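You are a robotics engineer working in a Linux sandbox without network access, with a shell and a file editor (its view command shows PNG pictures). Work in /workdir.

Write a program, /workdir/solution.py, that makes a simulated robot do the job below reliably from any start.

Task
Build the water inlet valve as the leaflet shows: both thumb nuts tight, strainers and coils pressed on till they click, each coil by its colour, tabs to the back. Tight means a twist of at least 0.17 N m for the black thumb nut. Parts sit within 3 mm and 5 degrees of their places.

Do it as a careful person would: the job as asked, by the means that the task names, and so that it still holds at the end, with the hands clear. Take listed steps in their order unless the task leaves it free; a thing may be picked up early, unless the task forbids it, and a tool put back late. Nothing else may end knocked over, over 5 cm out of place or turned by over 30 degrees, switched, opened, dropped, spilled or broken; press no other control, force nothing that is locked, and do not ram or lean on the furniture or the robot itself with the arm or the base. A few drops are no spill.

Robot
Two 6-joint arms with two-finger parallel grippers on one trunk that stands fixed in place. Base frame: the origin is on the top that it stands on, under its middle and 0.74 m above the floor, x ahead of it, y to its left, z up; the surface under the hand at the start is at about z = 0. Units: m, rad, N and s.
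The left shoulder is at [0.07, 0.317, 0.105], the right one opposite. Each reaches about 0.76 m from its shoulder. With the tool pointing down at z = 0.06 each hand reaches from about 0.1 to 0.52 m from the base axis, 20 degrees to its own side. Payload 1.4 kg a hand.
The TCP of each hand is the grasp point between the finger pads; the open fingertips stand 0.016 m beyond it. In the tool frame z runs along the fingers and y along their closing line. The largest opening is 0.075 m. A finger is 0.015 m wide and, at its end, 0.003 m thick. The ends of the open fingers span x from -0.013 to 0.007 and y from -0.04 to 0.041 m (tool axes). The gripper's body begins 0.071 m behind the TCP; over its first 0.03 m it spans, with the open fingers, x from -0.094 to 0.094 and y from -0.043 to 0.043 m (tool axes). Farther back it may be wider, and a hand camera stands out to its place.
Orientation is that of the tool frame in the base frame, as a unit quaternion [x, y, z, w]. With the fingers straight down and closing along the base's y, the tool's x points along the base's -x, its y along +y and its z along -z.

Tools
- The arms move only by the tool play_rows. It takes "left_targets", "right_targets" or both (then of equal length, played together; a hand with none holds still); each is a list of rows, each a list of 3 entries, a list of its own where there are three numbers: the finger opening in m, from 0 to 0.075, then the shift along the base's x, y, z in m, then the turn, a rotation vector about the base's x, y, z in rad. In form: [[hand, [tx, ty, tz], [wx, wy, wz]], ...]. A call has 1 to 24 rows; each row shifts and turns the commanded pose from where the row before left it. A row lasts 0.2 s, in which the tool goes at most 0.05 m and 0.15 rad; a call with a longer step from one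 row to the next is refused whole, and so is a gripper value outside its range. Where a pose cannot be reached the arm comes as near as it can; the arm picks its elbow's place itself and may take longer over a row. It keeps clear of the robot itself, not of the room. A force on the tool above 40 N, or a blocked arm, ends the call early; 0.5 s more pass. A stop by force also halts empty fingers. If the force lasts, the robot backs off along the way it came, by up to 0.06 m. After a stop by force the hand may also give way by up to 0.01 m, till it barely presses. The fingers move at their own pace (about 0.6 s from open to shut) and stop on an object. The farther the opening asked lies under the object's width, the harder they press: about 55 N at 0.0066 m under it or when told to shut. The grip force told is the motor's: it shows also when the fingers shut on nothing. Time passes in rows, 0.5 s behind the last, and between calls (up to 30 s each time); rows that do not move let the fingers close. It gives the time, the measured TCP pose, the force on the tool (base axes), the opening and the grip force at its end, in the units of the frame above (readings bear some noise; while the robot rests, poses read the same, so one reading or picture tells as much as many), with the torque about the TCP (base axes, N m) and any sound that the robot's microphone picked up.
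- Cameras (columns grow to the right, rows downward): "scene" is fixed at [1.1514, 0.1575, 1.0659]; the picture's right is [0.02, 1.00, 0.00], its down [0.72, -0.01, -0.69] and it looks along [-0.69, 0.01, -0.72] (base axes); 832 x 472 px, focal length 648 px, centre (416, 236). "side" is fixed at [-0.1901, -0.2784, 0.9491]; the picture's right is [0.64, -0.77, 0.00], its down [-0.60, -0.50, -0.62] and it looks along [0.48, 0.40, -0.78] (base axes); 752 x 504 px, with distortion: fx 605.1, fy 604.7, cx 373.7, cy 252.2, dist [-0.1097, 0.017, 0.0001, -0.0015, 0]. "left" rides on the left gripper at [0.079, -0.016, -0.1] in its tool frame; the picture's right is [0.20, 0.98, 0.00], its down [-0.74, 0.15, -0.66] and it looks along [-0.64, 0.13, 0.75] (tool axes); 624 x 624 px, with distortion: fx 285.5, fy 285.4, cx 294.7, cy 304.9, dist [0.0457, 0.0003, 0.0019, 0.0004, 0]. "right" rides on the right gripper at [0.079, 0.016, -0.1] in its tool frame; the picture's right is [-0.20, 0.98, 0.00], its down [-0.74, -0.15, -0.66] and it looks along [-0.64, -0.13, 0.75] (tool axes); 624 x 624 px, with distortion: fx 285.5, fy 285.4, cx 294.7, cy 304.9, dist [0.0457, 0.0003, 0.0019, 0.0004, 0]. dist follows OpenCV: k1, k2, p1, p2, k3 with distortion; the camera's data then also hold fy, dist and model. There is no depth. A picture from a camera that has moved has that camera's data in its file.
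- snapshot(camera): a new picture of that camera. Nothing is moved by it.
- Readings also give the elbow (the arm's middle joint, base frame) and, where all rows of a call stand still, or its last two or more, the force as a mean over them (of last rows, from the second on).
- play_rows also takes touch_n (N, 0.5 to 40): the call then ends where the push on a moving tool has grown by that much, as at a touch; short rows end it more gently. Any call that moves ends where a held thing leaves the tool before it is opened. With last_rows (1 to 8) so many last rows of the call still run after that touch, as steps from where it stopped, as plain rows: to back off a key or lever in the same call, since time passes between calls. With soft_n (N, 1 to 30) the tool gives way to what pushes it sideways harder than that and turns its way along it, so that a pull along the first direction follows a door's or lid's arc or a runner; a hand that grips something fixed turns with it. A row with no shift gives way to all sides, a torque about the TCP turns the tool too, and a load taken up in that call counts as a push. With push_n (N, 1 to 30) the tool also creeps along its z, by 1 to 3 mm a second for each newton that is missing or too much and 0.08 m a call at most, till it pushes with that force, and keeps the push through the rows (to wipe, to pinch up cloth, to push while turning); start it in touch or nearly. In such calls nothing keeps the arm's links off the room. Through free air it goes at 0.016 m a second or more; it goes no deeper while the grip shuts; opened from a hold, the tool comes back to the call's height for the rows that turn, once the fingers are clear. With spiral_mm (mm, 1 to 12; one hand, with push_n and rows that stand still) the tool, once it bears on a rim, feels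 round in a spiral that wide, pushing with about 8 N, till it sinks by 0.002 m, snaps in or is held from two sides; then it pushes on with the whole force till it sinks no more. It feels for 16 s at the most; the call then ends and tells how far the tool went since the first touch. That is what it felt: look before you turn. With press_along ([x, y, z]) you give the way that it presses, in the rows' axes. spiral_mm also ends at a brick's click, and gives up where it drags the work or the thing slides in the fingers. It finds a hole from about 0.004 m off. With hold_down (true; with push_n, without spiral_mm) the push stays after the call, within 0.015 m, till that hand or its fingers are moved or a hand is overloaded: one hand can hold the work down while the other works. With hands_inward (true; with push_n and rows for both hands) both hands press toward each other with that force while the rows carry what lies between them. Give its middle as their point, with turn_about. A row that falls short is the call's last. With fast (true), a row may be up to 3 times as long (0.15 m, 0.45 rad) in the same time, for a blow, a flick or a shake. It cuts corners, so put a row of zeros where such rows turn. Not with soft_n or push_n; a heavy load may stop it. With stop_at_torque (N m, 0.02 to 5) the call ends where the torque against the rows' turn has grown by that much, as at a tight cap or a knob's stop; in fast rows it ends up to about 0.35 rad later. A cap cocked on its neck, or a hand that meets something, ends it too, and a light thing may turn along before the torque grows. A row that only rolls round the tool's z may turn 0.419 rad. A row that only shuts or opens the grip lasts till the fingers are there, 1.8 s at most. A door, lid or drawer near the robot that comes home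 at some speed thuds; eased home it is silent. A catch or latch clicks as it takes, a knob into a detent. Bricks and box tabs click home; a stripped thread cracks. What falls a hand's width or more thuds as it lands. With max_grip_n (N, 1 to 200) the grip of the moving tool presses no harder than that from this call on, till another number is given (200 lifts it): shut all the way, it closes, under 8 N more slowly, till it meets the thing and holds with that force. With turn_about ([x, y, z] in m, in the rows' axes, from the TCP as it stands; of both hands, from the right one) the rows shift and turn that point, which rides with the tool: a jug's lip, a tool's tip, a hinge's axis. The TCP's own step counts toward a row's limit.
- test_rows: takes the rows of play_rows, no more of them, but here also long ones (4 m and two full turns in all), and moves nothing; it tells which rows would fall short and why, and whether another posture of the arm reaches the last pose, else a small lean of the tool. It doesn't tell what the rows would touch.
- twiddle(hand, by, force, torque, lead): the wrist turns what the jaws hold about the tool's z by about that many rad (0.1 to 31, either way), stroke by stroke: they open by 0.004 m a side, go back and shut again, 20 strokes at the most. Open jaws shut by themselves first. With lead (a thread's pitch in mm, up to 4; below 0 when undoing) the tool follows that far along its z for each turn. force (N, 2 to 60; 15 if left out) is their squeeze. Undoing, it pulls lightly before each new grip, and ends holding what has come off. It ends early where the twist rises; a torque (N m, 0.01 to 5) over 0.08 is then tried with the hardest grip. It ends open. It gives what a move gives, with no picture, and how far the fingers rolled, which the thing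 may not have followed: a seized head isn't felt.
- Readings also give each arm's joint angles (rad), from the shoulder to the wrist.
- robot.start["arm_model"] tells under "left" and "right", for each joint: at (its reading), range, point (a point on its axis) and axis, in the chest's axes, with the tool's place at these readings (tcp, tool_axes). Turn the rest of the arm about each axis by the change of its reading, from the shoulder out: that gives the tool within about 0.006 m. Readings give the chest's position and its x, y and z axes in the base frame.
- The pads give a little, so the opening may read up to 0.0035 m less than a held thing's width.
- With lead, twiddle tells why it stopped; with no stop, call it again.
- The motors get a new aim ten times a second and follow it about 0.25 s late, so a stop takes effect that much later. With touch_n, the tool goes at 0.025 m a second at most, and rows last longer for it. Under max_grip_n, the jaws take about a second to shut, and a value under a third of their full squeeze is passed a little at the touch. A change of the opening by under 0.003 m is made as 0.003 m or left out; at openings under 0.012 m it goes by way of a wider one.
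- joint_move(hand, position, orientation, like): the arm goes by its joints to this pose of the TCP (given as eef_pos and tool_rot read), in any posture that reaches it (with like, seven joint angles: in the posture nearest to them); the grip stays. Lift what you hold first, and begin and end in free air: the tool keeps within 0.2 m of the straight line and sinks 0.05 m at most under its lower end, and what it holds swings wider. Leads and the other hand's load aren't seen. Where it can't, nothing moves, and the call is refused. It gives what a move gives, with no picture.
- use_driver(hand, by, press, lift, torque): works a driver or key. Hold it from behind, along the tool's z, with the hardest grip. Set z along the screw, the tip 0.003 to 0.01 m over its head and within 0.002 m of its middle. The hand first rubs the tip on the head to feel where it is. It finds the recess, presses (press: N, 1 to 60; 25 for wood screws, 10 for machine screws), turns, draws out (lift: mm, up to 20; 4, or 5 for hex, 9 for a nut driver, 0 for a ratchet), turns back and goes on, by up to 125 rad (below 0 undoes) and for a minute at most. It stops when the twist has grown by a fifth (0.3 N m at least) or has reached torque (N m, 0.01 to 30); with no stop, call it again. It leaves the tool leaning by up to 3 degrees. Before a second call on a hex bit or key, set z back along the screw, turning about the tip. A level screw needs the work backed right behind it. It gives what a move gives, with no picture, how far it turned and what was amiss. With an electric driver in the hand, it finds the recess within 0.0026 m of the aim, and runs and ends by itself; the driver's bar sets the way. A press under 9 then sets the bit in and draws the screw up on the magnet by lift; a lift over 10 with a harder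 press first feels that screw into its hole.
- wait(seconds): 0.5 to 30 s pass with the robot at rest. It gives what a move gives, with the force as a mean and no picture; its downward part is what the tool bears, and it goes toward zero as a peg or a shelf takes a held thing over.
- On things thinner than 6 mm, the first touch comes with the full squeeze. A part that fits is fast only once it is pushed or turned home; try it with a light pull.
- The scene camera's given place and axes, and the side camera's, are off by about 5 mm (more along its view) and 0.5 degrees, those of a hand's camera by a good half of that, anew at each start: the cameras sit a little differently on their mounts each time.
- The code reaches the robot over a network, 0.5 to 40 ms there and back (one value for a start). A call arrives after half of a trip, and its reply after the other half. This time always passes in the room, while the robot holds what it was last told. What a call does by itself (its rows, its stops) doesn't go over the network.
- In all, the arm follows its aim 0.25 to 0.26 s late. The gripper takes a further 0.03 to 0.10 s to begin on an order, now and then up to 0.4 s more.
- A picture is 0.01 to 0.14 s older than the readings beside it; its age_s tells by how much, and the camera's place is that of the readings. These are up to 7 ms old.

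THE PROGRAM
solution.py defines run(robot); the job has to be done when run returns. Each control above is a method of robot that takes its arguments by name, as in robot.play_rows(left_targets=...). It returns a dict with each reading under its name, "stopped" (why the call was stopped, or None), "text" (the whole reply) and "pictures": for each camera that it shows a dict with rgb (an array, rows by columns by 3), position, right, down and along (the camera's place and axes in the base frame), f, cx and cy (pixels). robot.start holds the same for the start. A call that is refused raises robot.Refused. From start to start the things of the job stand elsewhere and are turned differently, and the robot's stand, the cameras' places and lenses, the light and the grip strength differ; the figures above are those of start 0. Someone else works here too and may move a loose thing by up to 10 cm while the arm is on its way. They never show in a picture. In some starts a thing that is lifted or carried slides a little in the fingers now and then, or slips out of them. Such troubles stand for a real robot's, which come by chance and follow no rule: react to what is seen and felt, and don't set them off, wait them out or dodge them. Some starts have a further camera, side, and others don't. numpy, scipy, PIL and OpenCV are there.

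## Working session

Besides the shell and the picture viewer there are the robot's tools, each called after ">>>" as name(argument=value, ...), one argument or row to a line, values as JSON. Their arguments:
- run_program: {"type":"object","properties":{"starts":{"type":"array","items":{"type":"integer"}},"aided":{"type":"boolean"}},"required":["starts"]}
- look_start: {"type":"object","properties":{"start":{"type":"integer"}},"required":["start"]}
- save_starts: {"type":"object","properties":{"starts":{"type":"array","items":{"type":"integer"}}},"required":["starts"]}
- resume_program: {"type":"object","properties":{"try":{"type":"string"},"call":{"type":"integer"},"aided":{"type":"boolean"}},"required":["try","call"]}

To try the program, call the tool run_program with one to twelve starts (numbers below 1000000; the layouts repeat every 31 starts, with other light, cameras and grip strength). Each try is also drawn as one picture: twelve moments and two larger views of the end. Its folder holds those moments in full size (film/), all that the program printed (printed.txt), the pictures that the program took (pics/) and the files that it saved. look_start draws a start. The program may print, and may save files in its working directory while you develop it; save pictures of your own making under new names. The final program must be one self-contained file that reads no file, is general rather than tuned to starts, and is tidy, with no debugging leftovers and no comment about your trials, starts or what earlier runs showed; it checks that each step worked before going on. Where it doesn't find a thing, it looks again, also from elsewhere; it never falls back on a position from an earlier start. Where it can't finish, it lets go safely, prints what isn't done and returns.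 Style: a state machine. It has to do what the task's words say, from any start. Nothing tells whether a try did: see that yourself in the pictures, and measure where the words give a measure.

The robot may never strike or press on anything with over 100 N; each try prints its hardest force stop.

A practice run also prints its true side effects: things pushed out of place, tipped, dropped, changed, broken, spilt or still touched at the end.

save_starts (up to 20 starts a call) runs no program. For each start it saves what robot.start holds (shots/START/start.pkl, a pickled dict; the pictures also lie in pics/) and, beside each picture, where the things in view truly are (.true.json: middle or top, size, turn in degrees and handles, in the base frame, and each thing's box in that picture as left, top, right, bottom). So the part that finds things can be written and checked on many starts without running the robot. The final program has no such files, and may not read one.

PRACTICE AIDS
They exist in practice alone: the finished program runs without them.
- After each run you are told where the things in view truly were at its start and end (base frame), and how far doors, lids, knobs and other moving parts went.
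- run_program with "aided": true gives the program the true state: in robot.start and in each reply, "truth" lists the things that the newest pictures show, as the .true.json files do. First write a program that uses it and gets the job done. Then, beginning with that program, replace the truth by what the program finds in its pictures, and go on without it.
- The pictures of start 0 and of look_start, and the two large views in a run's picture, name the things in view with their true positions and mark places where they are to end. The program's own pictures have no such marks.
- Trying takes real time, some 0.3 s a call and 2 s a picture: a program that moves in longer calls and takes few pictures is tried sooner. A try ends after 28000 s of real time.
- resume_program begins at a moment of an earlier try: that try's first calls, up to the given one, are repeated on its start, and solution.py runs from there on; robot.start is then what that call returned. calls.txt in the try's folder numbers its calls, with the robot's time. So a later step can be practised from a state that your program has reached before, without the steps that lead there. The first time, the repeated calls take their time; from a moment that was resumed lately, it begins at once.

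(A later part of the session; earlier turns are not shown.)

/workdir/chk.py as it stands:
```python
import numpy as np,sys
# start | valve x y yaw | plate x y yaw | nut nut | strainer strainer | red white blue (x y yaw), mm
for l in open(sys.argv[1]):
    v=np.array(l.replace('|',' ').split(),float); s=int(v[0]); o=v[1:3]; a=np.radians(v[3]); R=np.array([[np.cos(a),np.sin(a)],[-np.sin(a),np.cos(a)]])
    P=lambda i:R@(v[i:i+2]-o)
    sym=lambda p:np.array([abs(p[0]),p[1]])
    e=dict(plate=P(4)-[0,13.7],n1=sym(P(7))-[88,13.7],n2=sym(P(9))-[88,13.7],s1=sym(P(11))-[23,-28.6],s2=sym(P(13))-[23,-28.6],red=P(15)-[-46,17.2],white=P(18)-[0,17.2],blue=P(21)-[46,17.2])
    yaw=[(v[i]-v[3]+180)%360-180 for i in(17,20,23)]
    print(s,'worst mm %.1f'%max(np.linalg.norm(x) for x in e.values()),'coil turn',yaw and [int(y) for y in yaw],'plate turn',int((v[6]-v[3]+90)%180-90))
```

>>> run_program(
  starts=[1012,1013,1014,1015,1016,1017,1018,1019,1020,1021,1022,1023],
)

```text
start 1012: the program ran to its end; ended at 1694 s after 1198 calls; force stops 0; side effects: none; picture: runs/058_start1012/film.png
truly, at the start (base frame, m): valve body middle [0.336, 0.192, 0.033], turned -39.0 degrees; diaphragm middle [0.071, 0.491, 0.007], turned 72.0 degrees; guide tube middle [0.326, 0.53, 0.027], turned -90.0 degrees; diaphragm middle [0.149, 0.454, 0.007], turned -28.0 degrees; guide tube middle [0.326, 0.46, 0.027], turned -90.0 degrees; diaphragm middle [0.256, 0.39, 0.011], turned -90.0 degrees; guide tube middle [0.326, 0.39, 0.027], turned -90.0 degrees; clamp plate middle [0.351, -0.094, 0.018], turned -89.0 degrees; black thumb nut middle [0.417, -0.033, 0.011], turned -89.0 degrees; strainer middle [0.396, 0.475, 0.013], turned -90.0 degrees; black thumb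 nut middle [0.418, -0.113, 0.011], turned -89.0 degrees; strainer middle [0.396, 0.405, 0.013], turned -90.0 degrees; red coil middle [0.264, -0.082, 0.019], turned -117.0 degrees; white coil middle [0.258, -0.167, 0.019], turned -89.0 degrees; blue coil middle [0.256, -0.023, 0.019], turned -89.0 degrees; seal tray middle [0.334, 0.46, 0.007], turned -90.0 degrees
truly, at the end (base frame, m): valve body middle [0.336, 0.192, 0.033], turned -39.0 degrees; diaphragm middle [0.309, 0.232, 0.04], turned 34.0 degrees; guide tube middle [0.38, 0.173, 0.06], turned -84.0 degrees; guide tube middle [0.344, 0.202, 0.06], turned -67.0 degrees; diaphragm middle [0.345, 0.203, 0.04], turned -67.0 degrees; guide tube middle [0.309, 0.231, 0.06], turned -53.0 degrees; clamp plate middle [0.344, 0.203, 0.053], turned -39.0 degrees; black thumb nut middle [0.276, 0.258, 0.061], turned 57.0 degrees; strainer middle [0.335, 0.155, 0.034], turned 69.0 degrees; black thumb nut middle [0.413, 0.147, 0.061], turned 132.0 degrees; strainer middle [0.3, 0.184, 0.034], turned 69.0 degrees; red coil middle [0.311, 0.235, 0.07], turned -38.0 degrees; white coil middle [0.347, 0.205, 0.07], turned -39.0 degrees; blue coil middle [0.383, 0.176, 0.07], turned -39.0 degrees; seal tray middle [0.334, 0.46, 0.007], turned -90.0 degrees; valve leaflet middle [0.59, 0.268, 0.133], turned -91.0 degrees
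Setback: the diaphragm is no longer where it was.
A nut is tight: its twist reads 0.48 N m.
A nut is tight: its twist reads 0.49 N m.
The valve is built.

start 1013: the program ran to its end; ended at 1565 s after 1065 calls; force stops 0; side effects: none; picture: runs/058_start1013/film.png
truly, at the start (base frame, m): valve body middle [0.3, 0.211, 0.033], turned 3.0 degrees; diaphragm middle [0.111, 0.463, 0.007], turned -74.0 degrees; guide tube middle [0.326, 0.53, 0.027], turned -90.0 degrees; diaphragm middle [0.256, 0.46, 0.011], turned -90.0 degrees; guide tube middle [0.326, 0.46, 0.027], turned -90.0 degrees; diaphragm middle [0.256, 0.39, 0.011], turned -90.0 degrees; guide tube middle [0.326, 0.39, 0.027], turned -90.0 degrees; clamp plate middle [0.354, -0.1, 0.018], turned -90.0 degrees; black thumb nut middle [0.421, -0.04, 0.011], turned -90.0 degrees; strainer middle [0.396, 0.475, 0.013], turned -90.0 degrees; black thumb nut middle [0.421, -0.12, 0.011], turned -90.0 degrees; strainer middle [0.396, 0.405, 0.013], turned -90.0 degrees; red coil middle [0.239, -0.093, 0.019], turned -24.0 degrees; white coil middle [0.26, -0.172, 0.019], turned -90.0 degrees; blue coil middle [0.26, -0.028, 0.019], turned -90.0 degrees; coil tray middle [0.334, -0.1, 0.008], turned -90.0 degrees
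truly, at the end (base frame, m): valve body middle [0.299, 0.211, 0.033], turned 3.0 degrees; diaphragm middle [0.253, 0.222, 0.04], turned 125.0 degrees; guide tube middle [0.344, 0.228, 0.06], turned 155.0 degrees; diaphragm middle [0.344, 0.227, 0.04], turned 154.0 degrees; guide tube middle [0.298, 0.225, 0.06], turned 155.0 degrees; diaphragm middle [0.299, 0.224, 0.04], turned 174.0 degrees; guide tube middle [0.253, 0.222, 0.06], turned 169.0 degrees; clamp plate middle [0.299, 0.225, 0.053], turned 3.0 degrees; black thumb nut middle [0.211, 0.22, 0.061], turned 96.0 degrees; strainer middle [0.324, 0.183, 0.034], turned 109.0 degrees; black thumb nut middle [0.386, 0.23, 0.061], turned -51.0 degrees; strainer middle [0.278, 0.181, 0.034], turned 108.0 degrees; red coil middle [0.252, 0.226, 0.07], turned 4.0 degrees; white coil middle [0.298, 0.228, 0.07], turned 4.0 degrees; blue coil middle [0.344, 0.231, 0.07], turned 3.0 degrees; seal tray middle [0.334, 0.46, 0.007], turned -90.0 degrees
A nut is tight: its twist reads 0.55 N m.
A nut is tight: its twist reads 0.48 N m.
The valve is built.

start 1014: the program ran to its end; ended at 1973 s after 1352 calls; force stops 0; side effects: none; picture: runs/058_start1014/film.png
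truly, at the start (base frame, m): valve body middle [0.337, 0.205, 0.033], turned 27.0 degrees; diaphragm middle [0.1, 0.484, 0.007], turned -49.0 degrees; guide tube middle [0.326, 0.53, 0.027], turned -90.0 degrees; diaphragm middle [0.256, 0.531, 0.011], turned -20.0 degrees; guide tube middle [0.326, 0.46, 0.027], turned -90.0 degrees; diaphragm middle [0.256, 0.39, 0.011], turned -90.0 degrees; guide tube middle [0.326, 0.39, 0.027], turned -90.0 degrees; clamp plate middle [0.354, -0.1, 0.018], turned -90.0 degrees; black thumb nut middle [0.421, -0.04, 0.011], turned -90.0 degrees; strainer middle [0.396, 0.475, 0.013], turned -90.0 degrees; black thumb nut middle [0.421, -0.12, 0.011], turned -90.0 degrees; strainer middle [0.396, 0.405, 0.013], turned -90.0 degrees; red coil middle [0.267, -0.119, 0.019], turned 164.0 degrees; white coil middle [0.22, -0.197, 0.019], turned 21.0 degrees; blue coil middle [0.26, -0.028, 0.019], turned -90.0 degrees; valve leaflet middle [0.58, 0.18, 0.133], turned -90.0 degrees
truly, at the end (base frame, m): valve body middle [0.338, 0.205, 0.033], turned 27.0 degrees; diaphragm middle [0.291, 0.196, 0.04], turned 175.0 degrees; guide tube middle [0.372, 0.238, 0.06], turned 162.0 degrees; diaphragm middle [0.372, 0.238, 0.04], turned -143.0 degrees; guide tube middle [0.331, 0.217, 0.06], turned 178.0 degrees; diaphragm middle [0.331, 0.217, 0.04], turned 177.0 degrees; guide tube middle [0.29, 0.196, 0.06], turned -167.0 degrees; clamp plate middle [0.331, 0.216, 0.053], turned 27.0 degrees; black thumb nut middle [0.253, 0.177, 0.061], turned 106.0 degrees; strainer middle [0.371, 0.19, 0.034], turned 118.0 degrees; black thumb nut middle [0.409, 0.258, 0.061], turned -42.0 degrees; strainer middle [0.33, 0.169, 0.034],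 turned 118.0 degrees; red coil middle [0.289, 0.199, 0.07], turned 28.0 degrees; white coil middle [0.329, 0.22, 0.07], turned 27.0 degrees; blue coil middle [0.37, 0.241, 0.07], turned 27.0 degrees; seal tray middle [0.334, 0.46, 0.007], turned -90.0 degrees
Setback: the clamp plate slipped out of the fingers.
Setback: the clamp plate slipped out of the fingers.
A nut is tight: its twist reads 0.46 N m.
A nut is tight: its twist reads 0.47 N m.
Setback: the white coil slipped out of the fingers.
The valve is built.

start 1015: the program ran to its end; ended at 1889 s after 1274 calls; force stops 0; side effects: none; picture: runs/058_start1015/film.png
truly, at the start (base frame, m): valve body middle [0.29, -0.073, 0.033], turned -26.0 degrees; diaphragm middle [0.124, 0.221, 0.007], turned -11.0 degrees; guide tube middle [0.326, 0.28, 0.027], turned -90.0 degrees; diaphragm middle [0.256, 0.21, 0.011], turned -90.0 degrees; guide tube middle [0.326, 0.21, 0.027], turned -90.0 degrees; diaphragm middle [0.256, 0.14, 0.011], turned -90.0 degrees; guide tube middle [0.326, 0.14, 0.027], turned -90.0 degrees; clamp plate middle [0.354, -0.35, 0.018], turned -90.0 degrees; black thumb nut middle [0.421, -0.29, 0.011], turned -90.0 degrees; strainer middle [0.396, 0.225, 0.013], turned -90.0 degrees; black thumb nut middle [0.421, -0.37, 0.011], turned -90.0 degrees; strainer middle [0.396, 0.155, 0.013], turned -90.0 degrees; red coil middle [0.239, -0.368, 0.019], turned -48.0 degrees; white coil middle [0.269, -0.458, 0.019], turned -15.0 degrees; blue coil middle [0.26, -0.278, 0.019], turned -90.0 degrees; coil tray middle [0.334, -0.35, 0.008], turned -90.0 degrees
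truly, at the end (base frame, m): valve body middle [0.29, -0.073, 0.033], turned -26.0 degrees; diaphragm middle [0.296, -0.061, 0.04], turned -113.0 degrees; guide tube middle [0.337, -0.081, 0.06], turned 168.0 degrees; diaphragm middle [0.337, -0.081, 0.04], turned 168.0 degrees; guide tube middle [0.295, -0.06, 0.06], turned 166.0 degrees; diaphragm middle [0.254, -0.04, 0.04], turned 155.0 degrees; guide tube middle [0.254, -0.04, 0.06], turned 168.0 degrees; clamp plate middle [0.295, -0.061, 0.053], turned 154.0 degrees; black thumb nut middle [0.217, -0.022, 0.061], turned -143.0 degrees; strainer middle [0.298, -0.109, 0.034], turned 77.0 degrees; black thumb nut middle [0.375, -0.099, 0.061], turned 39.0 degrees; strainer middle [0.256, -0.089, 0.034], turned 79.0 degrees; red coil middle [0.256, -0.037, 0.07], turned -27.0 degrees; white coil middle [0.297, -0.057, 0.07], turned -27.0 degrees; blue coil middle [0.339, -0.078, 0.07], turned -27.0 degrees; coil tray middle [0.334, -0.35, 0.008], turned -90.0 degrees
A nut is tight: its twist reads 0.46 N m.
A nut is tight: its twist reads 0.50 N m.
The valve is built.

start 1016: the program ran to its end; ended at 1553 s after 1046 calls; force stops 0; side effects: none; picture: runs/058_start1016/film.png
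truly, at the start (base frame, m): valve body middle [0.302, 0.181, 0.033], turned -171.0 degrees; diaphragm middle [0.075, 0.449, 0.007], turned -133.0 degrees; guide tube middle [0.326, 0.53, 0.027], turned -90.0 degrees; diaphragm middle [0.224, 0.449, 0.011], turned 54.0 degrees; guide tube middle [0.326, 0.46, 0.027], turned -90.0 degrees; diaphragm middle [0.256, 0.39, 0.011], turned -90.0 degrees; guide tube middle [0.326, 0.39, 0.027], turned -90.0 degrees; clamp plate middle [0.354, -0.1, 0.018], turned -90.0 degrees; black thumb nut middle [0.421, -0.04, 0.011], turned -90.0 degrees; strainer middle [0.396, 0.475, 0.013], turned -90.0 degrees; black thumb nut middle [0.421, -0.12, 0.011], turned -90.0 degrees; strainer middle [0.396, 0.405, 0.013], turned -90.0 degrees; red coil middle [0.239, -0.105, 0.019], turned -97.0 degrees; white coil middle [0.27, -0.207, 0.019], turned -94.0 degrees; blue coil middle [0.26, -0.028, 0.019], turned -90.0 degrees; coil tray middle [0.334, -0.1, 0.008], turned -90.0 degrees
truly, at the end (base frame, m): valve body middle [0.302, 0.181, 0.033], turned -171.0 degrees; diaphragm middle [0.349, 0.175, 0.04], turned 42.0 degrees; guide tube middle [0.258, 0.16, 0.06], turned 145.0 degrees; diaphragm middle [0.259, 0.16, 0.04], turned -26.0 degrees; guide tube middle [0.304, 0.168, 0.06], turned 160.0 degrees; diaphragm middle [0.304, 0.167, 0.04], turned 159.0 degrees; guide tube middle [0.35, 0.174, 0.06], turned 175.0 degrees; clamp plate middle [0.304, 0.167, 0.053], turned 9.0 degrees; black thumb nut middle [0.391, 0.181, 0.061], turned 102.0 degrees; strainer middle [0.275, 0.206, 0.034], turned -96.0 degrees; black thumb nut middle [0.217, 0.153, 0.061], turned -138.0 degrees; strainer middle [0.32, 0.213, 0.034],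 turned -96.0 degrees; red coil middle [0.35, 0.171, 0.07], turned -170.0 degrees; white coil middle [0.305, 0.164, 0.07], turned -171.0 degrees; blue coil middle [0.259, 0.156, 0.07], turned -170.0 degrees; seal tray middle [0.334, 0.46, 0.007], turned -90.0 degrees
A nut is tight: its twist reads 0.51 N m.
A nut is tight: its twist reads 0.50 N m.
The valve is built.

start 1017: the program ran to its end; ended at 1671 s after 1136 calls; force stops 0; side effects: none; picture: runs/058_start1017/film.png
truly, at the start (base frame, m): valve body middle [0.324, 0.231, 0.033], turned -3.0 degrees; diaphragm middle [0.128, 0.411, 0.007], turned 5.0 degrees; guide tube middle [0.326, 0.53, 0.027], turned -90.0 degrees; diaphragm middle [0.262, 0.526, 0.011], turned 175.0 degrees; guide tube middle [0.326, 0.46, 0.027], turned -90.0 degrees; diaphragm middle [0.256, 0.39, 0.011], turned -90.0 degrees; guide tube middle [0.326, 0.39, 0.027], turned -90.0 degrees; clamp plate middle [0.354, -0.1, 0.018], turned -90.0 degrees; black thumb nut middle [0.421, -0.04, 0.011], turned -90.0 degrees; strainer middle [0.396, 0.475, 0.013], turned -90.0 degrees; black thumb nut middle [0.421, -0.12, 0.011], turned -90.0 degrees; strainer middle [0.396, 0.405, 0.013], turned -90.0 degrees; red coil middle [0.272, -0.092, 0.019], turned -141.0 degrees; white coil middle [0.261, -0.19, 0.019], turned 24.0 degrees; blue coil middle [0.26, -0.028, 0.019], turned -90.0 degrees; coil tray middle [0.334, -0.1, 0.008], turned -90.0 degrees
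truly, at the end (base frame, m): valve body middle [0.324, 0.231, 0.033], turned -3.0 degrees; diaphragm middle [0.279, 0.248, 0.04], turned -163.0 degrees; guide tube middle [0.371, 0.242, 0.06], turned 132.0 degrees; diaphragm middle [0.371, 0.242, 0.04], turned 37.0 degrees; guide tube middle [0.325, 0.245, 0.06], turned 149.0 degrees; diaphragm middle [0.325, 0.245, 0.04], turned 148.0 degrees; guide tube middle [0.279, 0.248, 0.06], turned 163.0 degrees; clamp plate middle [0.324, 0.244, 0.053], turned -3.0 degrees; black thumb nut middle [0.237, 0.251, 0.061], turned 91.0 degrees; strainer middle [0.345, 0.201, 0.034], turned 102.0 degrees; black thumb nut middle [0.413, 0.24, 0.061], turned -57.0 degrees; strainer middle [0.299, 0.204, 0.034], turned 102.0 degrees; red coil middle [0.279, 0.252, 0.07], turned -3.0 degrees; white coil middle [0.325, 0.249, 0.07], turned -3.0 degrees; blue coil middle [0.371, 0.246, 0.07], turned -3.0 degrees; seal tray middle [0.334, 0.46, 0.007], turned -90.0 degrees
A nut is tight: its twist reads 0.46 N m.
A nut is tight: its twist reads 0.46 N m.
The valve is built.

start 1018: the program ran to its end; ended at 2014 s after 1850 calls; force stops 0; side effects: none; picture: runs/058_start1018/film.png
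truly, at the start (base frame, m): valve body middle [0.237, -0.044, 0.033], turned -159.0 degrees; diaphragm middle [0.129, 0.366, 0.007], turned -78.0 degrees; guide tube middle [0.276, 0.28, 0.027], turned -90.0 degrees; diaphragm middle [0.134, 0.204, 0.007], turned -117.0 degrees; guide tube middle [0.276, 0.21, 0.027], turned -90.0 degrees; diaphragm middle [0.206, 0.14, 0.011], turned -90.0 degrees; guide tube middle [0.276, 0.14, 0.027], turned -90.0 degrees; clamp plate middle [0.304, -0.35, 0.018], turned -90.0 degrees; black thumb nut middle [0.371, -0.29, 0.011], turned -90.0 degrees; strainer middle [0.346, 0.225, 0.013], turned -90.0 degrees; black thumb nut middle [0.371, -0.37, 0.011], turned -90.0 degrees; strainer middle [0.346, 0.155, 0.013], turned -90.0 degrees; red coil middle [0.22, -0.344, 0.019], turned 40.0 degrees; white coil middle [0.173, -0.407, 0.019], turned 90.0 degrees; blue coil middle [0.21, -0.278, 0.019], turned -90.0 degrees; coil tray middle [0.284, -0.35, 0.008], turned -90.0 degrees
truly, at the end (base frame, m): valve body middle [0.237, -0.044, 0.033], turned -159.0 degrees; diaphragm middle [0.199, -0.073, 0.04], turned 107.0 degrees; diaphragm middle [0.241, -0.057, 0.04], turned -80.0 degrees; guide tube middle [0.241, -0.057, 0.06], turned -54.0 degrees; diaphragm middle [0.285, -0.04, 0.04], turned -159.0 degrees; guide tube middle [0.284, -0.04, 0.06], turned -54.0 degrees; clamp plate middle [0.241, -0.056, 0.053], turned 21.0 degrees; black thumb nut middle [0.324, -0.025, 0.061], turned -94.0 degrees; strainer middle [0.205, -0.025, 0.034], turned -53.0 degrees; black thumb nut middle [0.159, -0.088, 0.061], turned 88.0 degrees; strainer middle [0.248, -0.008, 0.034], turned -54.0 degrees; red coil middle [0.286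, -0.044, 0.07], turned -159.0 degrees; white coil middle [0.243, -0.06, 0.07], turned -159.0 degrees; blue coil middle [0.2, -0.077, 0.07], turned -159.0 degrees; coil tray middle [0.284, -0.35, 0.008], turned -90.0 degrees; seal tray middle [0.284, 0.21, 0.007], turned -90.0 degrees
Setback: the left arm was stopped on its way.
A nut is tight: its twist reads 0.46 N m.
A nut is tight: its twist reads 0.49 N m.
The valve is built.

start 1019: the program ran to its end; ended at 1811 s after 1206 calls; force stops 0; side effects: none; picture: runs/058_start1019/film.png
truly, at the start (base frame, m): valve body middle [0.29, -0.14, 0.033], turned -152.0 degrees; diaphragm middle [0.241, 0.324, 0.007], turned 21.0 degrees; guide tube middle [0.264, 0.152, 0.027], turned 0.0 degrees; diaphragm middle [0.185, 0.153, 0.007], turned -131.0 degrees; guide tube middle [0.334, 0.152, 0.027], turned 0.0 degrees; diaphragm middle [0.404, 0.082, 0.011], turned 0.0 degrees; guide tube middle [0.404, 0.152, 0.027], turned 0.0 degrees; clamp plate middle [0.354, -0.4, 0.018], turned -90.0 degrees; black thumb nut middle [0.421, -0.34, 0.011], turned -90.0 degrees; strainer middle [0.319, 0.222, 0.013], turned 0.0 degrees; black thumb nut middle [0.421, -0.42, 0.011], turned -90.0 degrees; strainer middle [0.389, 0.222, 0.013], turned 0.0 degrees; red coil middle [0.222, -0.384, 0.019], turned 9.0 degrees; white coil middle [0.274, -0.484, 0.019], turned -34.0 degrees; blue coil middle [0.26, -0.328, 0.019], turned -90.0 degrees; coil tray middle [0.334, -0.4, 0.008], turned -90.0 degrees
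truly, at the end (base frame, m): valve body middle [0.29, -0.14, 0.033], turned -152.0 degrees; diaphragm middle [0.297, -0.153, 0.04], turned -102.0 degrees; guide tube middle [0.337, -0.13, 0.06], turned -62.0 degrees; diaphragm middle [0.256, -0.174, 0.04], turned 166.0 degrees; guide tube middle [0.296, -0.152, 0.06], turned -2.0 degrees; diaphragm middle [0.337, -0.131, 0.04], turned 178.0 degrees; guide tube middle [0.256, -0.173, 0.06], turned 57.0 degrees; clamp plate middle [0.296, -0.152, 0.053], turned 28.0 degrees; black thumb nut middle [0.374, -0.11, 0.061], turned 92.0 degrees; strainer middle [0.296, -0.103, 0.034], turned -2.0 degrees; black thumb nut middle [0.219, -0.194, 0.061], turned 91.0 degrees; strainer middle [0.256, -0.125, 0.034], turned 56.0 degrees; red coil middle [0.339, -0.133, 0.07], turned -152.0 degrees; white coil middle [0.298, -0.155, 0.07], turned -152.0 degrees; blue coil middle [0.257, -0.177, 0.07], turned -153.0 degrees; coil tray middle [0.334, -0.4, 0.008], turned -90.0 degrees
A nut is tight: its twist reads 0.48 N m.
A nut is tight: its twist reads 0.49 N m.
The valve is built.

start 1020: the program ran to its end; ended at 1559 s after 1022 calls; force stops 0; side effects: none; picture: runs/058_start1020/film.png
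truly, at the start (base frame, m): valve body middle [0.288, 0.21, 0.033], turned 176.0 degrees; diaphragm middle [0.141, 0.449, 0.007], turned 119.0 degrees; guide tube middle [0.326, 0.53, 0.027], turned -90.0 degrees; diaphragm middle [0.176, 0.627, 0.007], turned -169.0 degrees; guide tube middle [0.326, 0.46, 0.027], turned -90.0 degrees; diaphragm middle [0.256, 0.39, 0.011], turned -90.0 degrees; guide tube middle [0.326, 0.39, 0.027], turned -90.0 degrees; clamp plate middle [0.354, -0.1, 0.018], turned -90.0 degrees; black thumb nut middle [0.421, -0.04, 0.011], turned -90.0 degrees; strainer middle [0.396, 0.475, 0.013], turned -90.0 degrees; black thumb nut middle [0.421, -0.12, 0.011], turned -90.0 degrees; strainer middle [0.396, 0.405, 0.013], turned -90.0 degrees; red coil middle [0.26, -0.1, 0.019], turned -90.0 degrees; white coil middle [0.251, -0.163, 0.019], turned 95.0 degrees; blue coil middle [0.26, -0.028, 0.019], turned -90.0 degrees; valve leaflet middle [0.592, 0.205, 0.133], turned -91.0 degrees
truly, at the end (base frame, m): valve body middle [0.288, 0.21, 0.033], turned 176.0 degrees; guide tube middle [0.241, 0.2, 0.06], turned 130.0 degrees; diaphragm middle [0.241, 0.2, 0.04], turned 21.0 degrees; guide tube middle [0.287, 0.197, 0.06], turned 146.0 degrees; diaphragm middle [0.286, 0.196, 0.04], turned 145.0 degrees; guide tube middle [0.332, 0.192, 0.06], turned 160.0 degrees; clamp plate middle [0.286, 0.196, 0.053], turned -4.0 degrees; black thumb nut middle [0.374, 0.189, 0.061], turned 73.0 degrees; strainer middle [0.267, 0.24, 0.034], turned -95.0 degrees; black thumb nut middle [0.199, 0.202, 0.061], turned -150.0 degrees; strainer middle [0.313, 0.237, 0.034], turned -96.0 degrees; red coil middle [0.332, 0.189, 0.07], turned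 176.0 degrees; white coil middle [0.286, 0.192, 0.07], turned 177.0 degrees; blue coil middle [0.241, 0.196, 0.07], turned 177.0 degrees; seal tray middle [0.334, 0.46, 0.007], turned -90.0 degrees; coil tray middle [0.334, -0.1, 0.008], turned -90.0 degrees
A nut is tight: its twist reads 0.49 N m.
A nut is tight: its twist reads 0.47 N m.
The valve is built.

start 1021: the program ran to its end; ended at 1658 s after 1129 calls; force stops 0; side effects: none; picture: runs/058_start1021/film.png
truly, at the start (base frame, m): valve body middle [0.331, 0.211, 0.033], turned -8.0 degrees; diaphragm middle [0.254, 0.468, 0.011], turned -46.0 degrees; guide tube middle [0.326, 0.53, 0.027], turned -90.0 degrees; diaphragm middle [0.08, 0.472, 0.007], turned -30.0 degrees; guide tube middle [0.326, 0.46, 0.027], turned -90.0 degrees; diaphragm middle [0.256, 0.39, 0.011], turned -90.0 degrees; guide tube middle [0.326, 0.39, 0.027], turned -90.0 degrees; clamp plate middle [0.354, -0.1, 0.018], turned -90.0 degrees; black thumb nut middle [0.421, -0.04, 0.011], turned -90.0 degrees; strainer middle [0.396, 0.475, 0.013], turned -90.0 degrees; black thumb nut middle [0.421, -0.12, 0.011], turned -90.0 degrees; strainer middle [0.396, 0.405, 0.013], turned -90.0 degrees; red coil middle [0.267, -0.1, 0.019], turned -10.0 degrees; white coil middle [0.262, -0.185, 0.019], turned 116.0 degrees; blue coil middle [0.26, -0.028, 0.019], turned -90.0 degrees; seal tray middle [0.334, 0.46, 0.007], turned -90.0 degrees
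truly, at the end (base frame, m): valve body middle [0.331, 0.211, 0.033], turned -8.0 degrees; diaphragm middle [0.378, 0.218, 0.04], turned 170.0 degrees; guide tube middle [0.378, 0.219, 0.06], turned 127.0 degrees; diaphragm middle [0.287, 0.232, 0.04], turned 157.0 degrees; guide tube middle [0.333, 0.225, 0.06], turned 142.0 degrees; diaphragm middle [0.333, 0.225, 0.04], turned 142.0 degrees; guide tube middle [0.287, 0.232, 0.06], turned 158.0 degrees; clamp plate middle [0.332, 0.225, 0.053], turned -8.0 degrees; black thumb nut middle [0.246, 0.238, 0.061], turned 88.0 degrees; strainer middle [0.349, 0.179, 0.034], turned 80.0 degrees; black thumb nut middle [0.42, 0.212, 0.061], turned -67.0 degrees; strainer middle [0.304, 0.186, 0.034], turned 81.0 degrees; red coil middle [0.288, 0.235, 0.07], turned -9.0 degrees; white coil middle [0.333, 0.229, 0.07], turned -8.0 degrees; blue coil middle [0.379, 0.222, 0.07], turned -8.0 degrees; seal tray middle [0.334, 0.46, 0.007], turned -90.0 degrees
A nut is tight: its twist reads 0.50 N m.
A nut is tight: its twist reads 0.52 N m.
The valve is built.

start 1022: the program ran to its end; ended at 1597 s after 1073 calls; force stops 0; side effects: none; picture: runs/058_start1022/film.png
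truly, at the start (base frame, m): valve body middle [0.275, 0.199, 0.033], turned -164.0 degrees; diaphragm middle [0.16, 0.619, 0.007], turned 64.0 degrees; guide tube middle [0.326, 0.53, 0.027], turned -90.0 degrees; diaphragm middle [0.105, 0.517, 0.007], turned -49.0 degrees; guide tube middle [0.326, 0.46, 0.027], turned -90.0 degrees; diaphragm middle [0.256, 0.39, 0.011], turned -90.0 degrees; guide tube middle [0.326, 0.39, 0.027], turned -90.0 degrees; clamp plate middle [0.354, -0.1, 0.018], turned -90.0 degrees; black thumb nut middle [0.421, -0.04, 0.011], turned -90.0 degrees; strainer middle [0.396, 0.475, 0.013], turned -90.0 degrees; black thumb nut middle [0.421, -0.12, 0.011], turned -90.0 degrees; strainer middle [0.396, 0.405, 0.013], turned -90.0 degrees; red coil middle [0.227, -0.109, 0.019], turned -6.0 degrees; white coil middle [0.224, -0.176, 0.019], turned 71.0 degrees; blue coil middle [0.26, -0.028, 0.019], turned -90.0 degrees; seal tray middle [0.334, 0.46, 0.007], turned -90.0 degrees
truly, at the end (base frame, m): valve body middle [0.275, 0.2, 0.033], turned -164.0 degrees; diaphragm middle [0.235, 0.173, 0.04], turned -83.0 degrees; guide tube middle [0.234, 0.173, 0.06], turned 151.0 degrees; diaphragm middle [0.279, 0.186, 0.04], turned 168.0 degrees; guide tube middle [0.279, 0.187, 0.06], turned 167.0 degrees; diaphragm middle [0.323, 0.199, 0.04], turned 167.0 degrees; guide tube middle [0.323, 0.2, 0.06], turned 167.0 degrees; clamp plate middle [0.278, 0.187, 0.053], turned 16.0 degrees; black thumb nut middle [0.363, 0.211, 0.061], turned 99.0 degrees; strainer middle [0.245, 0.221, 0.034], turned -87.0 degrees; black thumb nut middle [0.194, 0.161, 0.061], turned -155.0 degrees; strainer middle [0.289, 0.234, 0.034], turned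 -73.0 degrees; red coil middle [0.324, 0.196, 0.07], turned -164.0 degrees; white coil middle [0.28, 0.183, 0.07], turned -163.0 degrees; blue coil middle [0.236, 0.17, 0.07], turned -163.0 degrees; seal tray middle [0.334, 0.46, 0.007], turned -90.0 degrees
A nut is tight: its twist reads 0.47 N m.
A nut is tight: its twist reads 0.48 N m.
The valve is built.

start 1023: the program ran to its end; ended at 1603 s after 1096 calls; force stops 0; side effects: none; picture: runs/058_start1023/film.png
truly, at the start (base frame, m): valve body middle [0.334, 0.183, 0.033], turned -162.0 degrees; diaphragm middle [0.167, 0.442, 0.007], turned 27.0 degrees; guide tube middle [0.326, 0.53, 0.027], turned -90.0 degrees; diaphragm middle [0.164, 0.538, 0.007], turned -103.0 degrees; guide tube middle [0.326, 0.46, 0.027], turned -90.0 degrees; diaphragm middle [0.256, 0.39, 0.011], turned -90.0 degrees; guide tube middle [0.326, 0.39, 0.027], turned -90.0 degrees; clamp plate middle [0.349, -0.1, 0.018], turned -89.0 degrees; black thumb nut middle [0.414, -0.039, 0.011], turned -89.0 degrees; strainer middle [0.396, 0.475, 0.013], turned -90.0 degrees; black thumb nut middle [0.416, -0.119, 0.011], turned -89.0 degrees; strainer middle [0.396, 0.405, 0.013], turned -90.0 degrees; red coil middle [0.254, -0.103, 0.019], turned -89.0 degrees; white coil middle [0.262, -0.185, 0.019], turned -142.0 degrees; blue coil middle [0.253, -0.031, 0.019], turned -89.0 degrees; seal tray middle [0.334, 0.46, 0.007], turned -90.0 degrees
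truly, at the end (base frame, m): valve body middle [0.334, 0.183, 0.033], turned -162.0 degrees; diaphragm middle [0.382, 0.184, 0.04], turned -60.0 degrees; guide tube middle [0.294, 0.156, 0.06], turned 154.0 degrees; diaphragm middle [0.295, 0.155, 0.04], turned 111.0 degrees; guide tube middle [0.338, 0.17, 0.06], turned 168.0 degrees; diaphragm middle [0.338, 0.169, 0.04], turned 169.0 degrees; guide tube middle [0.381, 0.184, 0.06], turned -175.0 degrees; clamp plate middle [0.337, 0.17, 0.053], turned 18.0 degrees; black thumb nut middle [0.422, 0.197, 0.061], turned 101.0 degrees; strainer middle [0.303, 0.203, 0.034], turned -101.0 degrees; black thumb nut middle [0.254, 0.142, 0.061], turned -36.0 degrees; strainer middle [0.346, 0.218, 0.034], turned -86.0 degrees; red coil middle [0.383, 0.181, 0.07], turned -161.0 degrees; white coil middle [0.339, 0.166, 0.07], turned -161.0 degrees; blue coil middle [0.295, 0.152, 0.07], turned -161.0 degrees; seal tray middle [0.334, 0.46, 0.007], turned -90.0 degrees
A nut is tight: its twist reads 0.50 N m.
A nut is tight: its twist reads 0.48 N m.
The valve is built.
```

```bash
cd /workdir && cat > ds/end058.txt <<'E'
1012 336 192 -39|344 203 -39|276 258 413 147|335 155 300 184|311 235 -38 347 205 -39 383 176 -39
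1013 299 211 3|299 225 3|211 220 386 230|324 183 278 181|252 226 4 298 228 4 344 231 3
1014 338 205 27|331 216 27|253 177 409 258|371 190 330 169|289 199 28 329 220 27 370 241 27
1015 290 -73 -26|295 -61 154|217 -22 375 -99|298 -109 256 -89|256 -37 -27 297 -57 -27 339 -78 -27
1016 302 181 -171|304 167 9|391 181 217 153|275 206 320 213|350 171 -170 305 164 -171 259 156 -170
1017 324 231 -3|324 244 -3|237 251 413 240|345 201 299 204|279 252 -3 325 249 -3 371 246 -3
1018 237 -44 -159|241 -56 21|324 -25 159 -88|205 -25 248 -8|286 -44 -159 243 -60 -159 200 -77 -159
1019 290 -140 -152|296 -152 28|374 -110 219 -194|296 -103 256 -125|339 -133 -152 298 -155 -152 257 -177 -153
1020 288 210 176|286 196 -4|374 189 199 202|267 240 313 237|332 189 176 286 192 177 241 196 177
1021 331 211 -8|332 225 -8|246 238 420 212|349 179 304 186|288 235 -9 333 229 -8 379 222 -8
1022 275 200 -164|278 187 16|363 211 194 161|245 221 289 234|324 196 -164 280 183 -163 236 170 -163
1023 334 183 -162|337 170 18|422 197 254 142|303 203 346 218|383 181 -161 339 166 -161 295 152 -161
E
python chk.py ds/end058.txt; cmp solution.py ds/final_058.py && echo same
```

```text
1012 worst mm 0.9 coil turn [1, 0, 0] plate turn 0
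1013 worst mm 0.8 coil turn [1, 1, 0] plate turn 0
1014 worst mm 1.5 coil turn [1, 0, 0] plate turn 0
1015 worst mm 1.1 coil turn [-1, -1, -1] plate turn 0
1016 worst mm 0.9 coil turn [1, 0, 1] plate turn 0
1017 worst mm 1.7 coil turn [0, 0, 0] plate turn 0
1018 worst mm 1.2 coil turn [0, 0, 0] plate turn 0
1019 worst mm 1.3 coil turn [0, 0, -1] plate turn 0
1020 worst mm 1.5 coil turn [0, 1, 1] plate turn 0
1021 worst mm 1.2 coil turn [-1, 0, 0] plate turn 0
1022 worst mm 1.6 coil turn [0, 1, 1] plate turn 0
1023 worst mm 1.2 coil turn [1, 1, 1] plate turn 0
same
```

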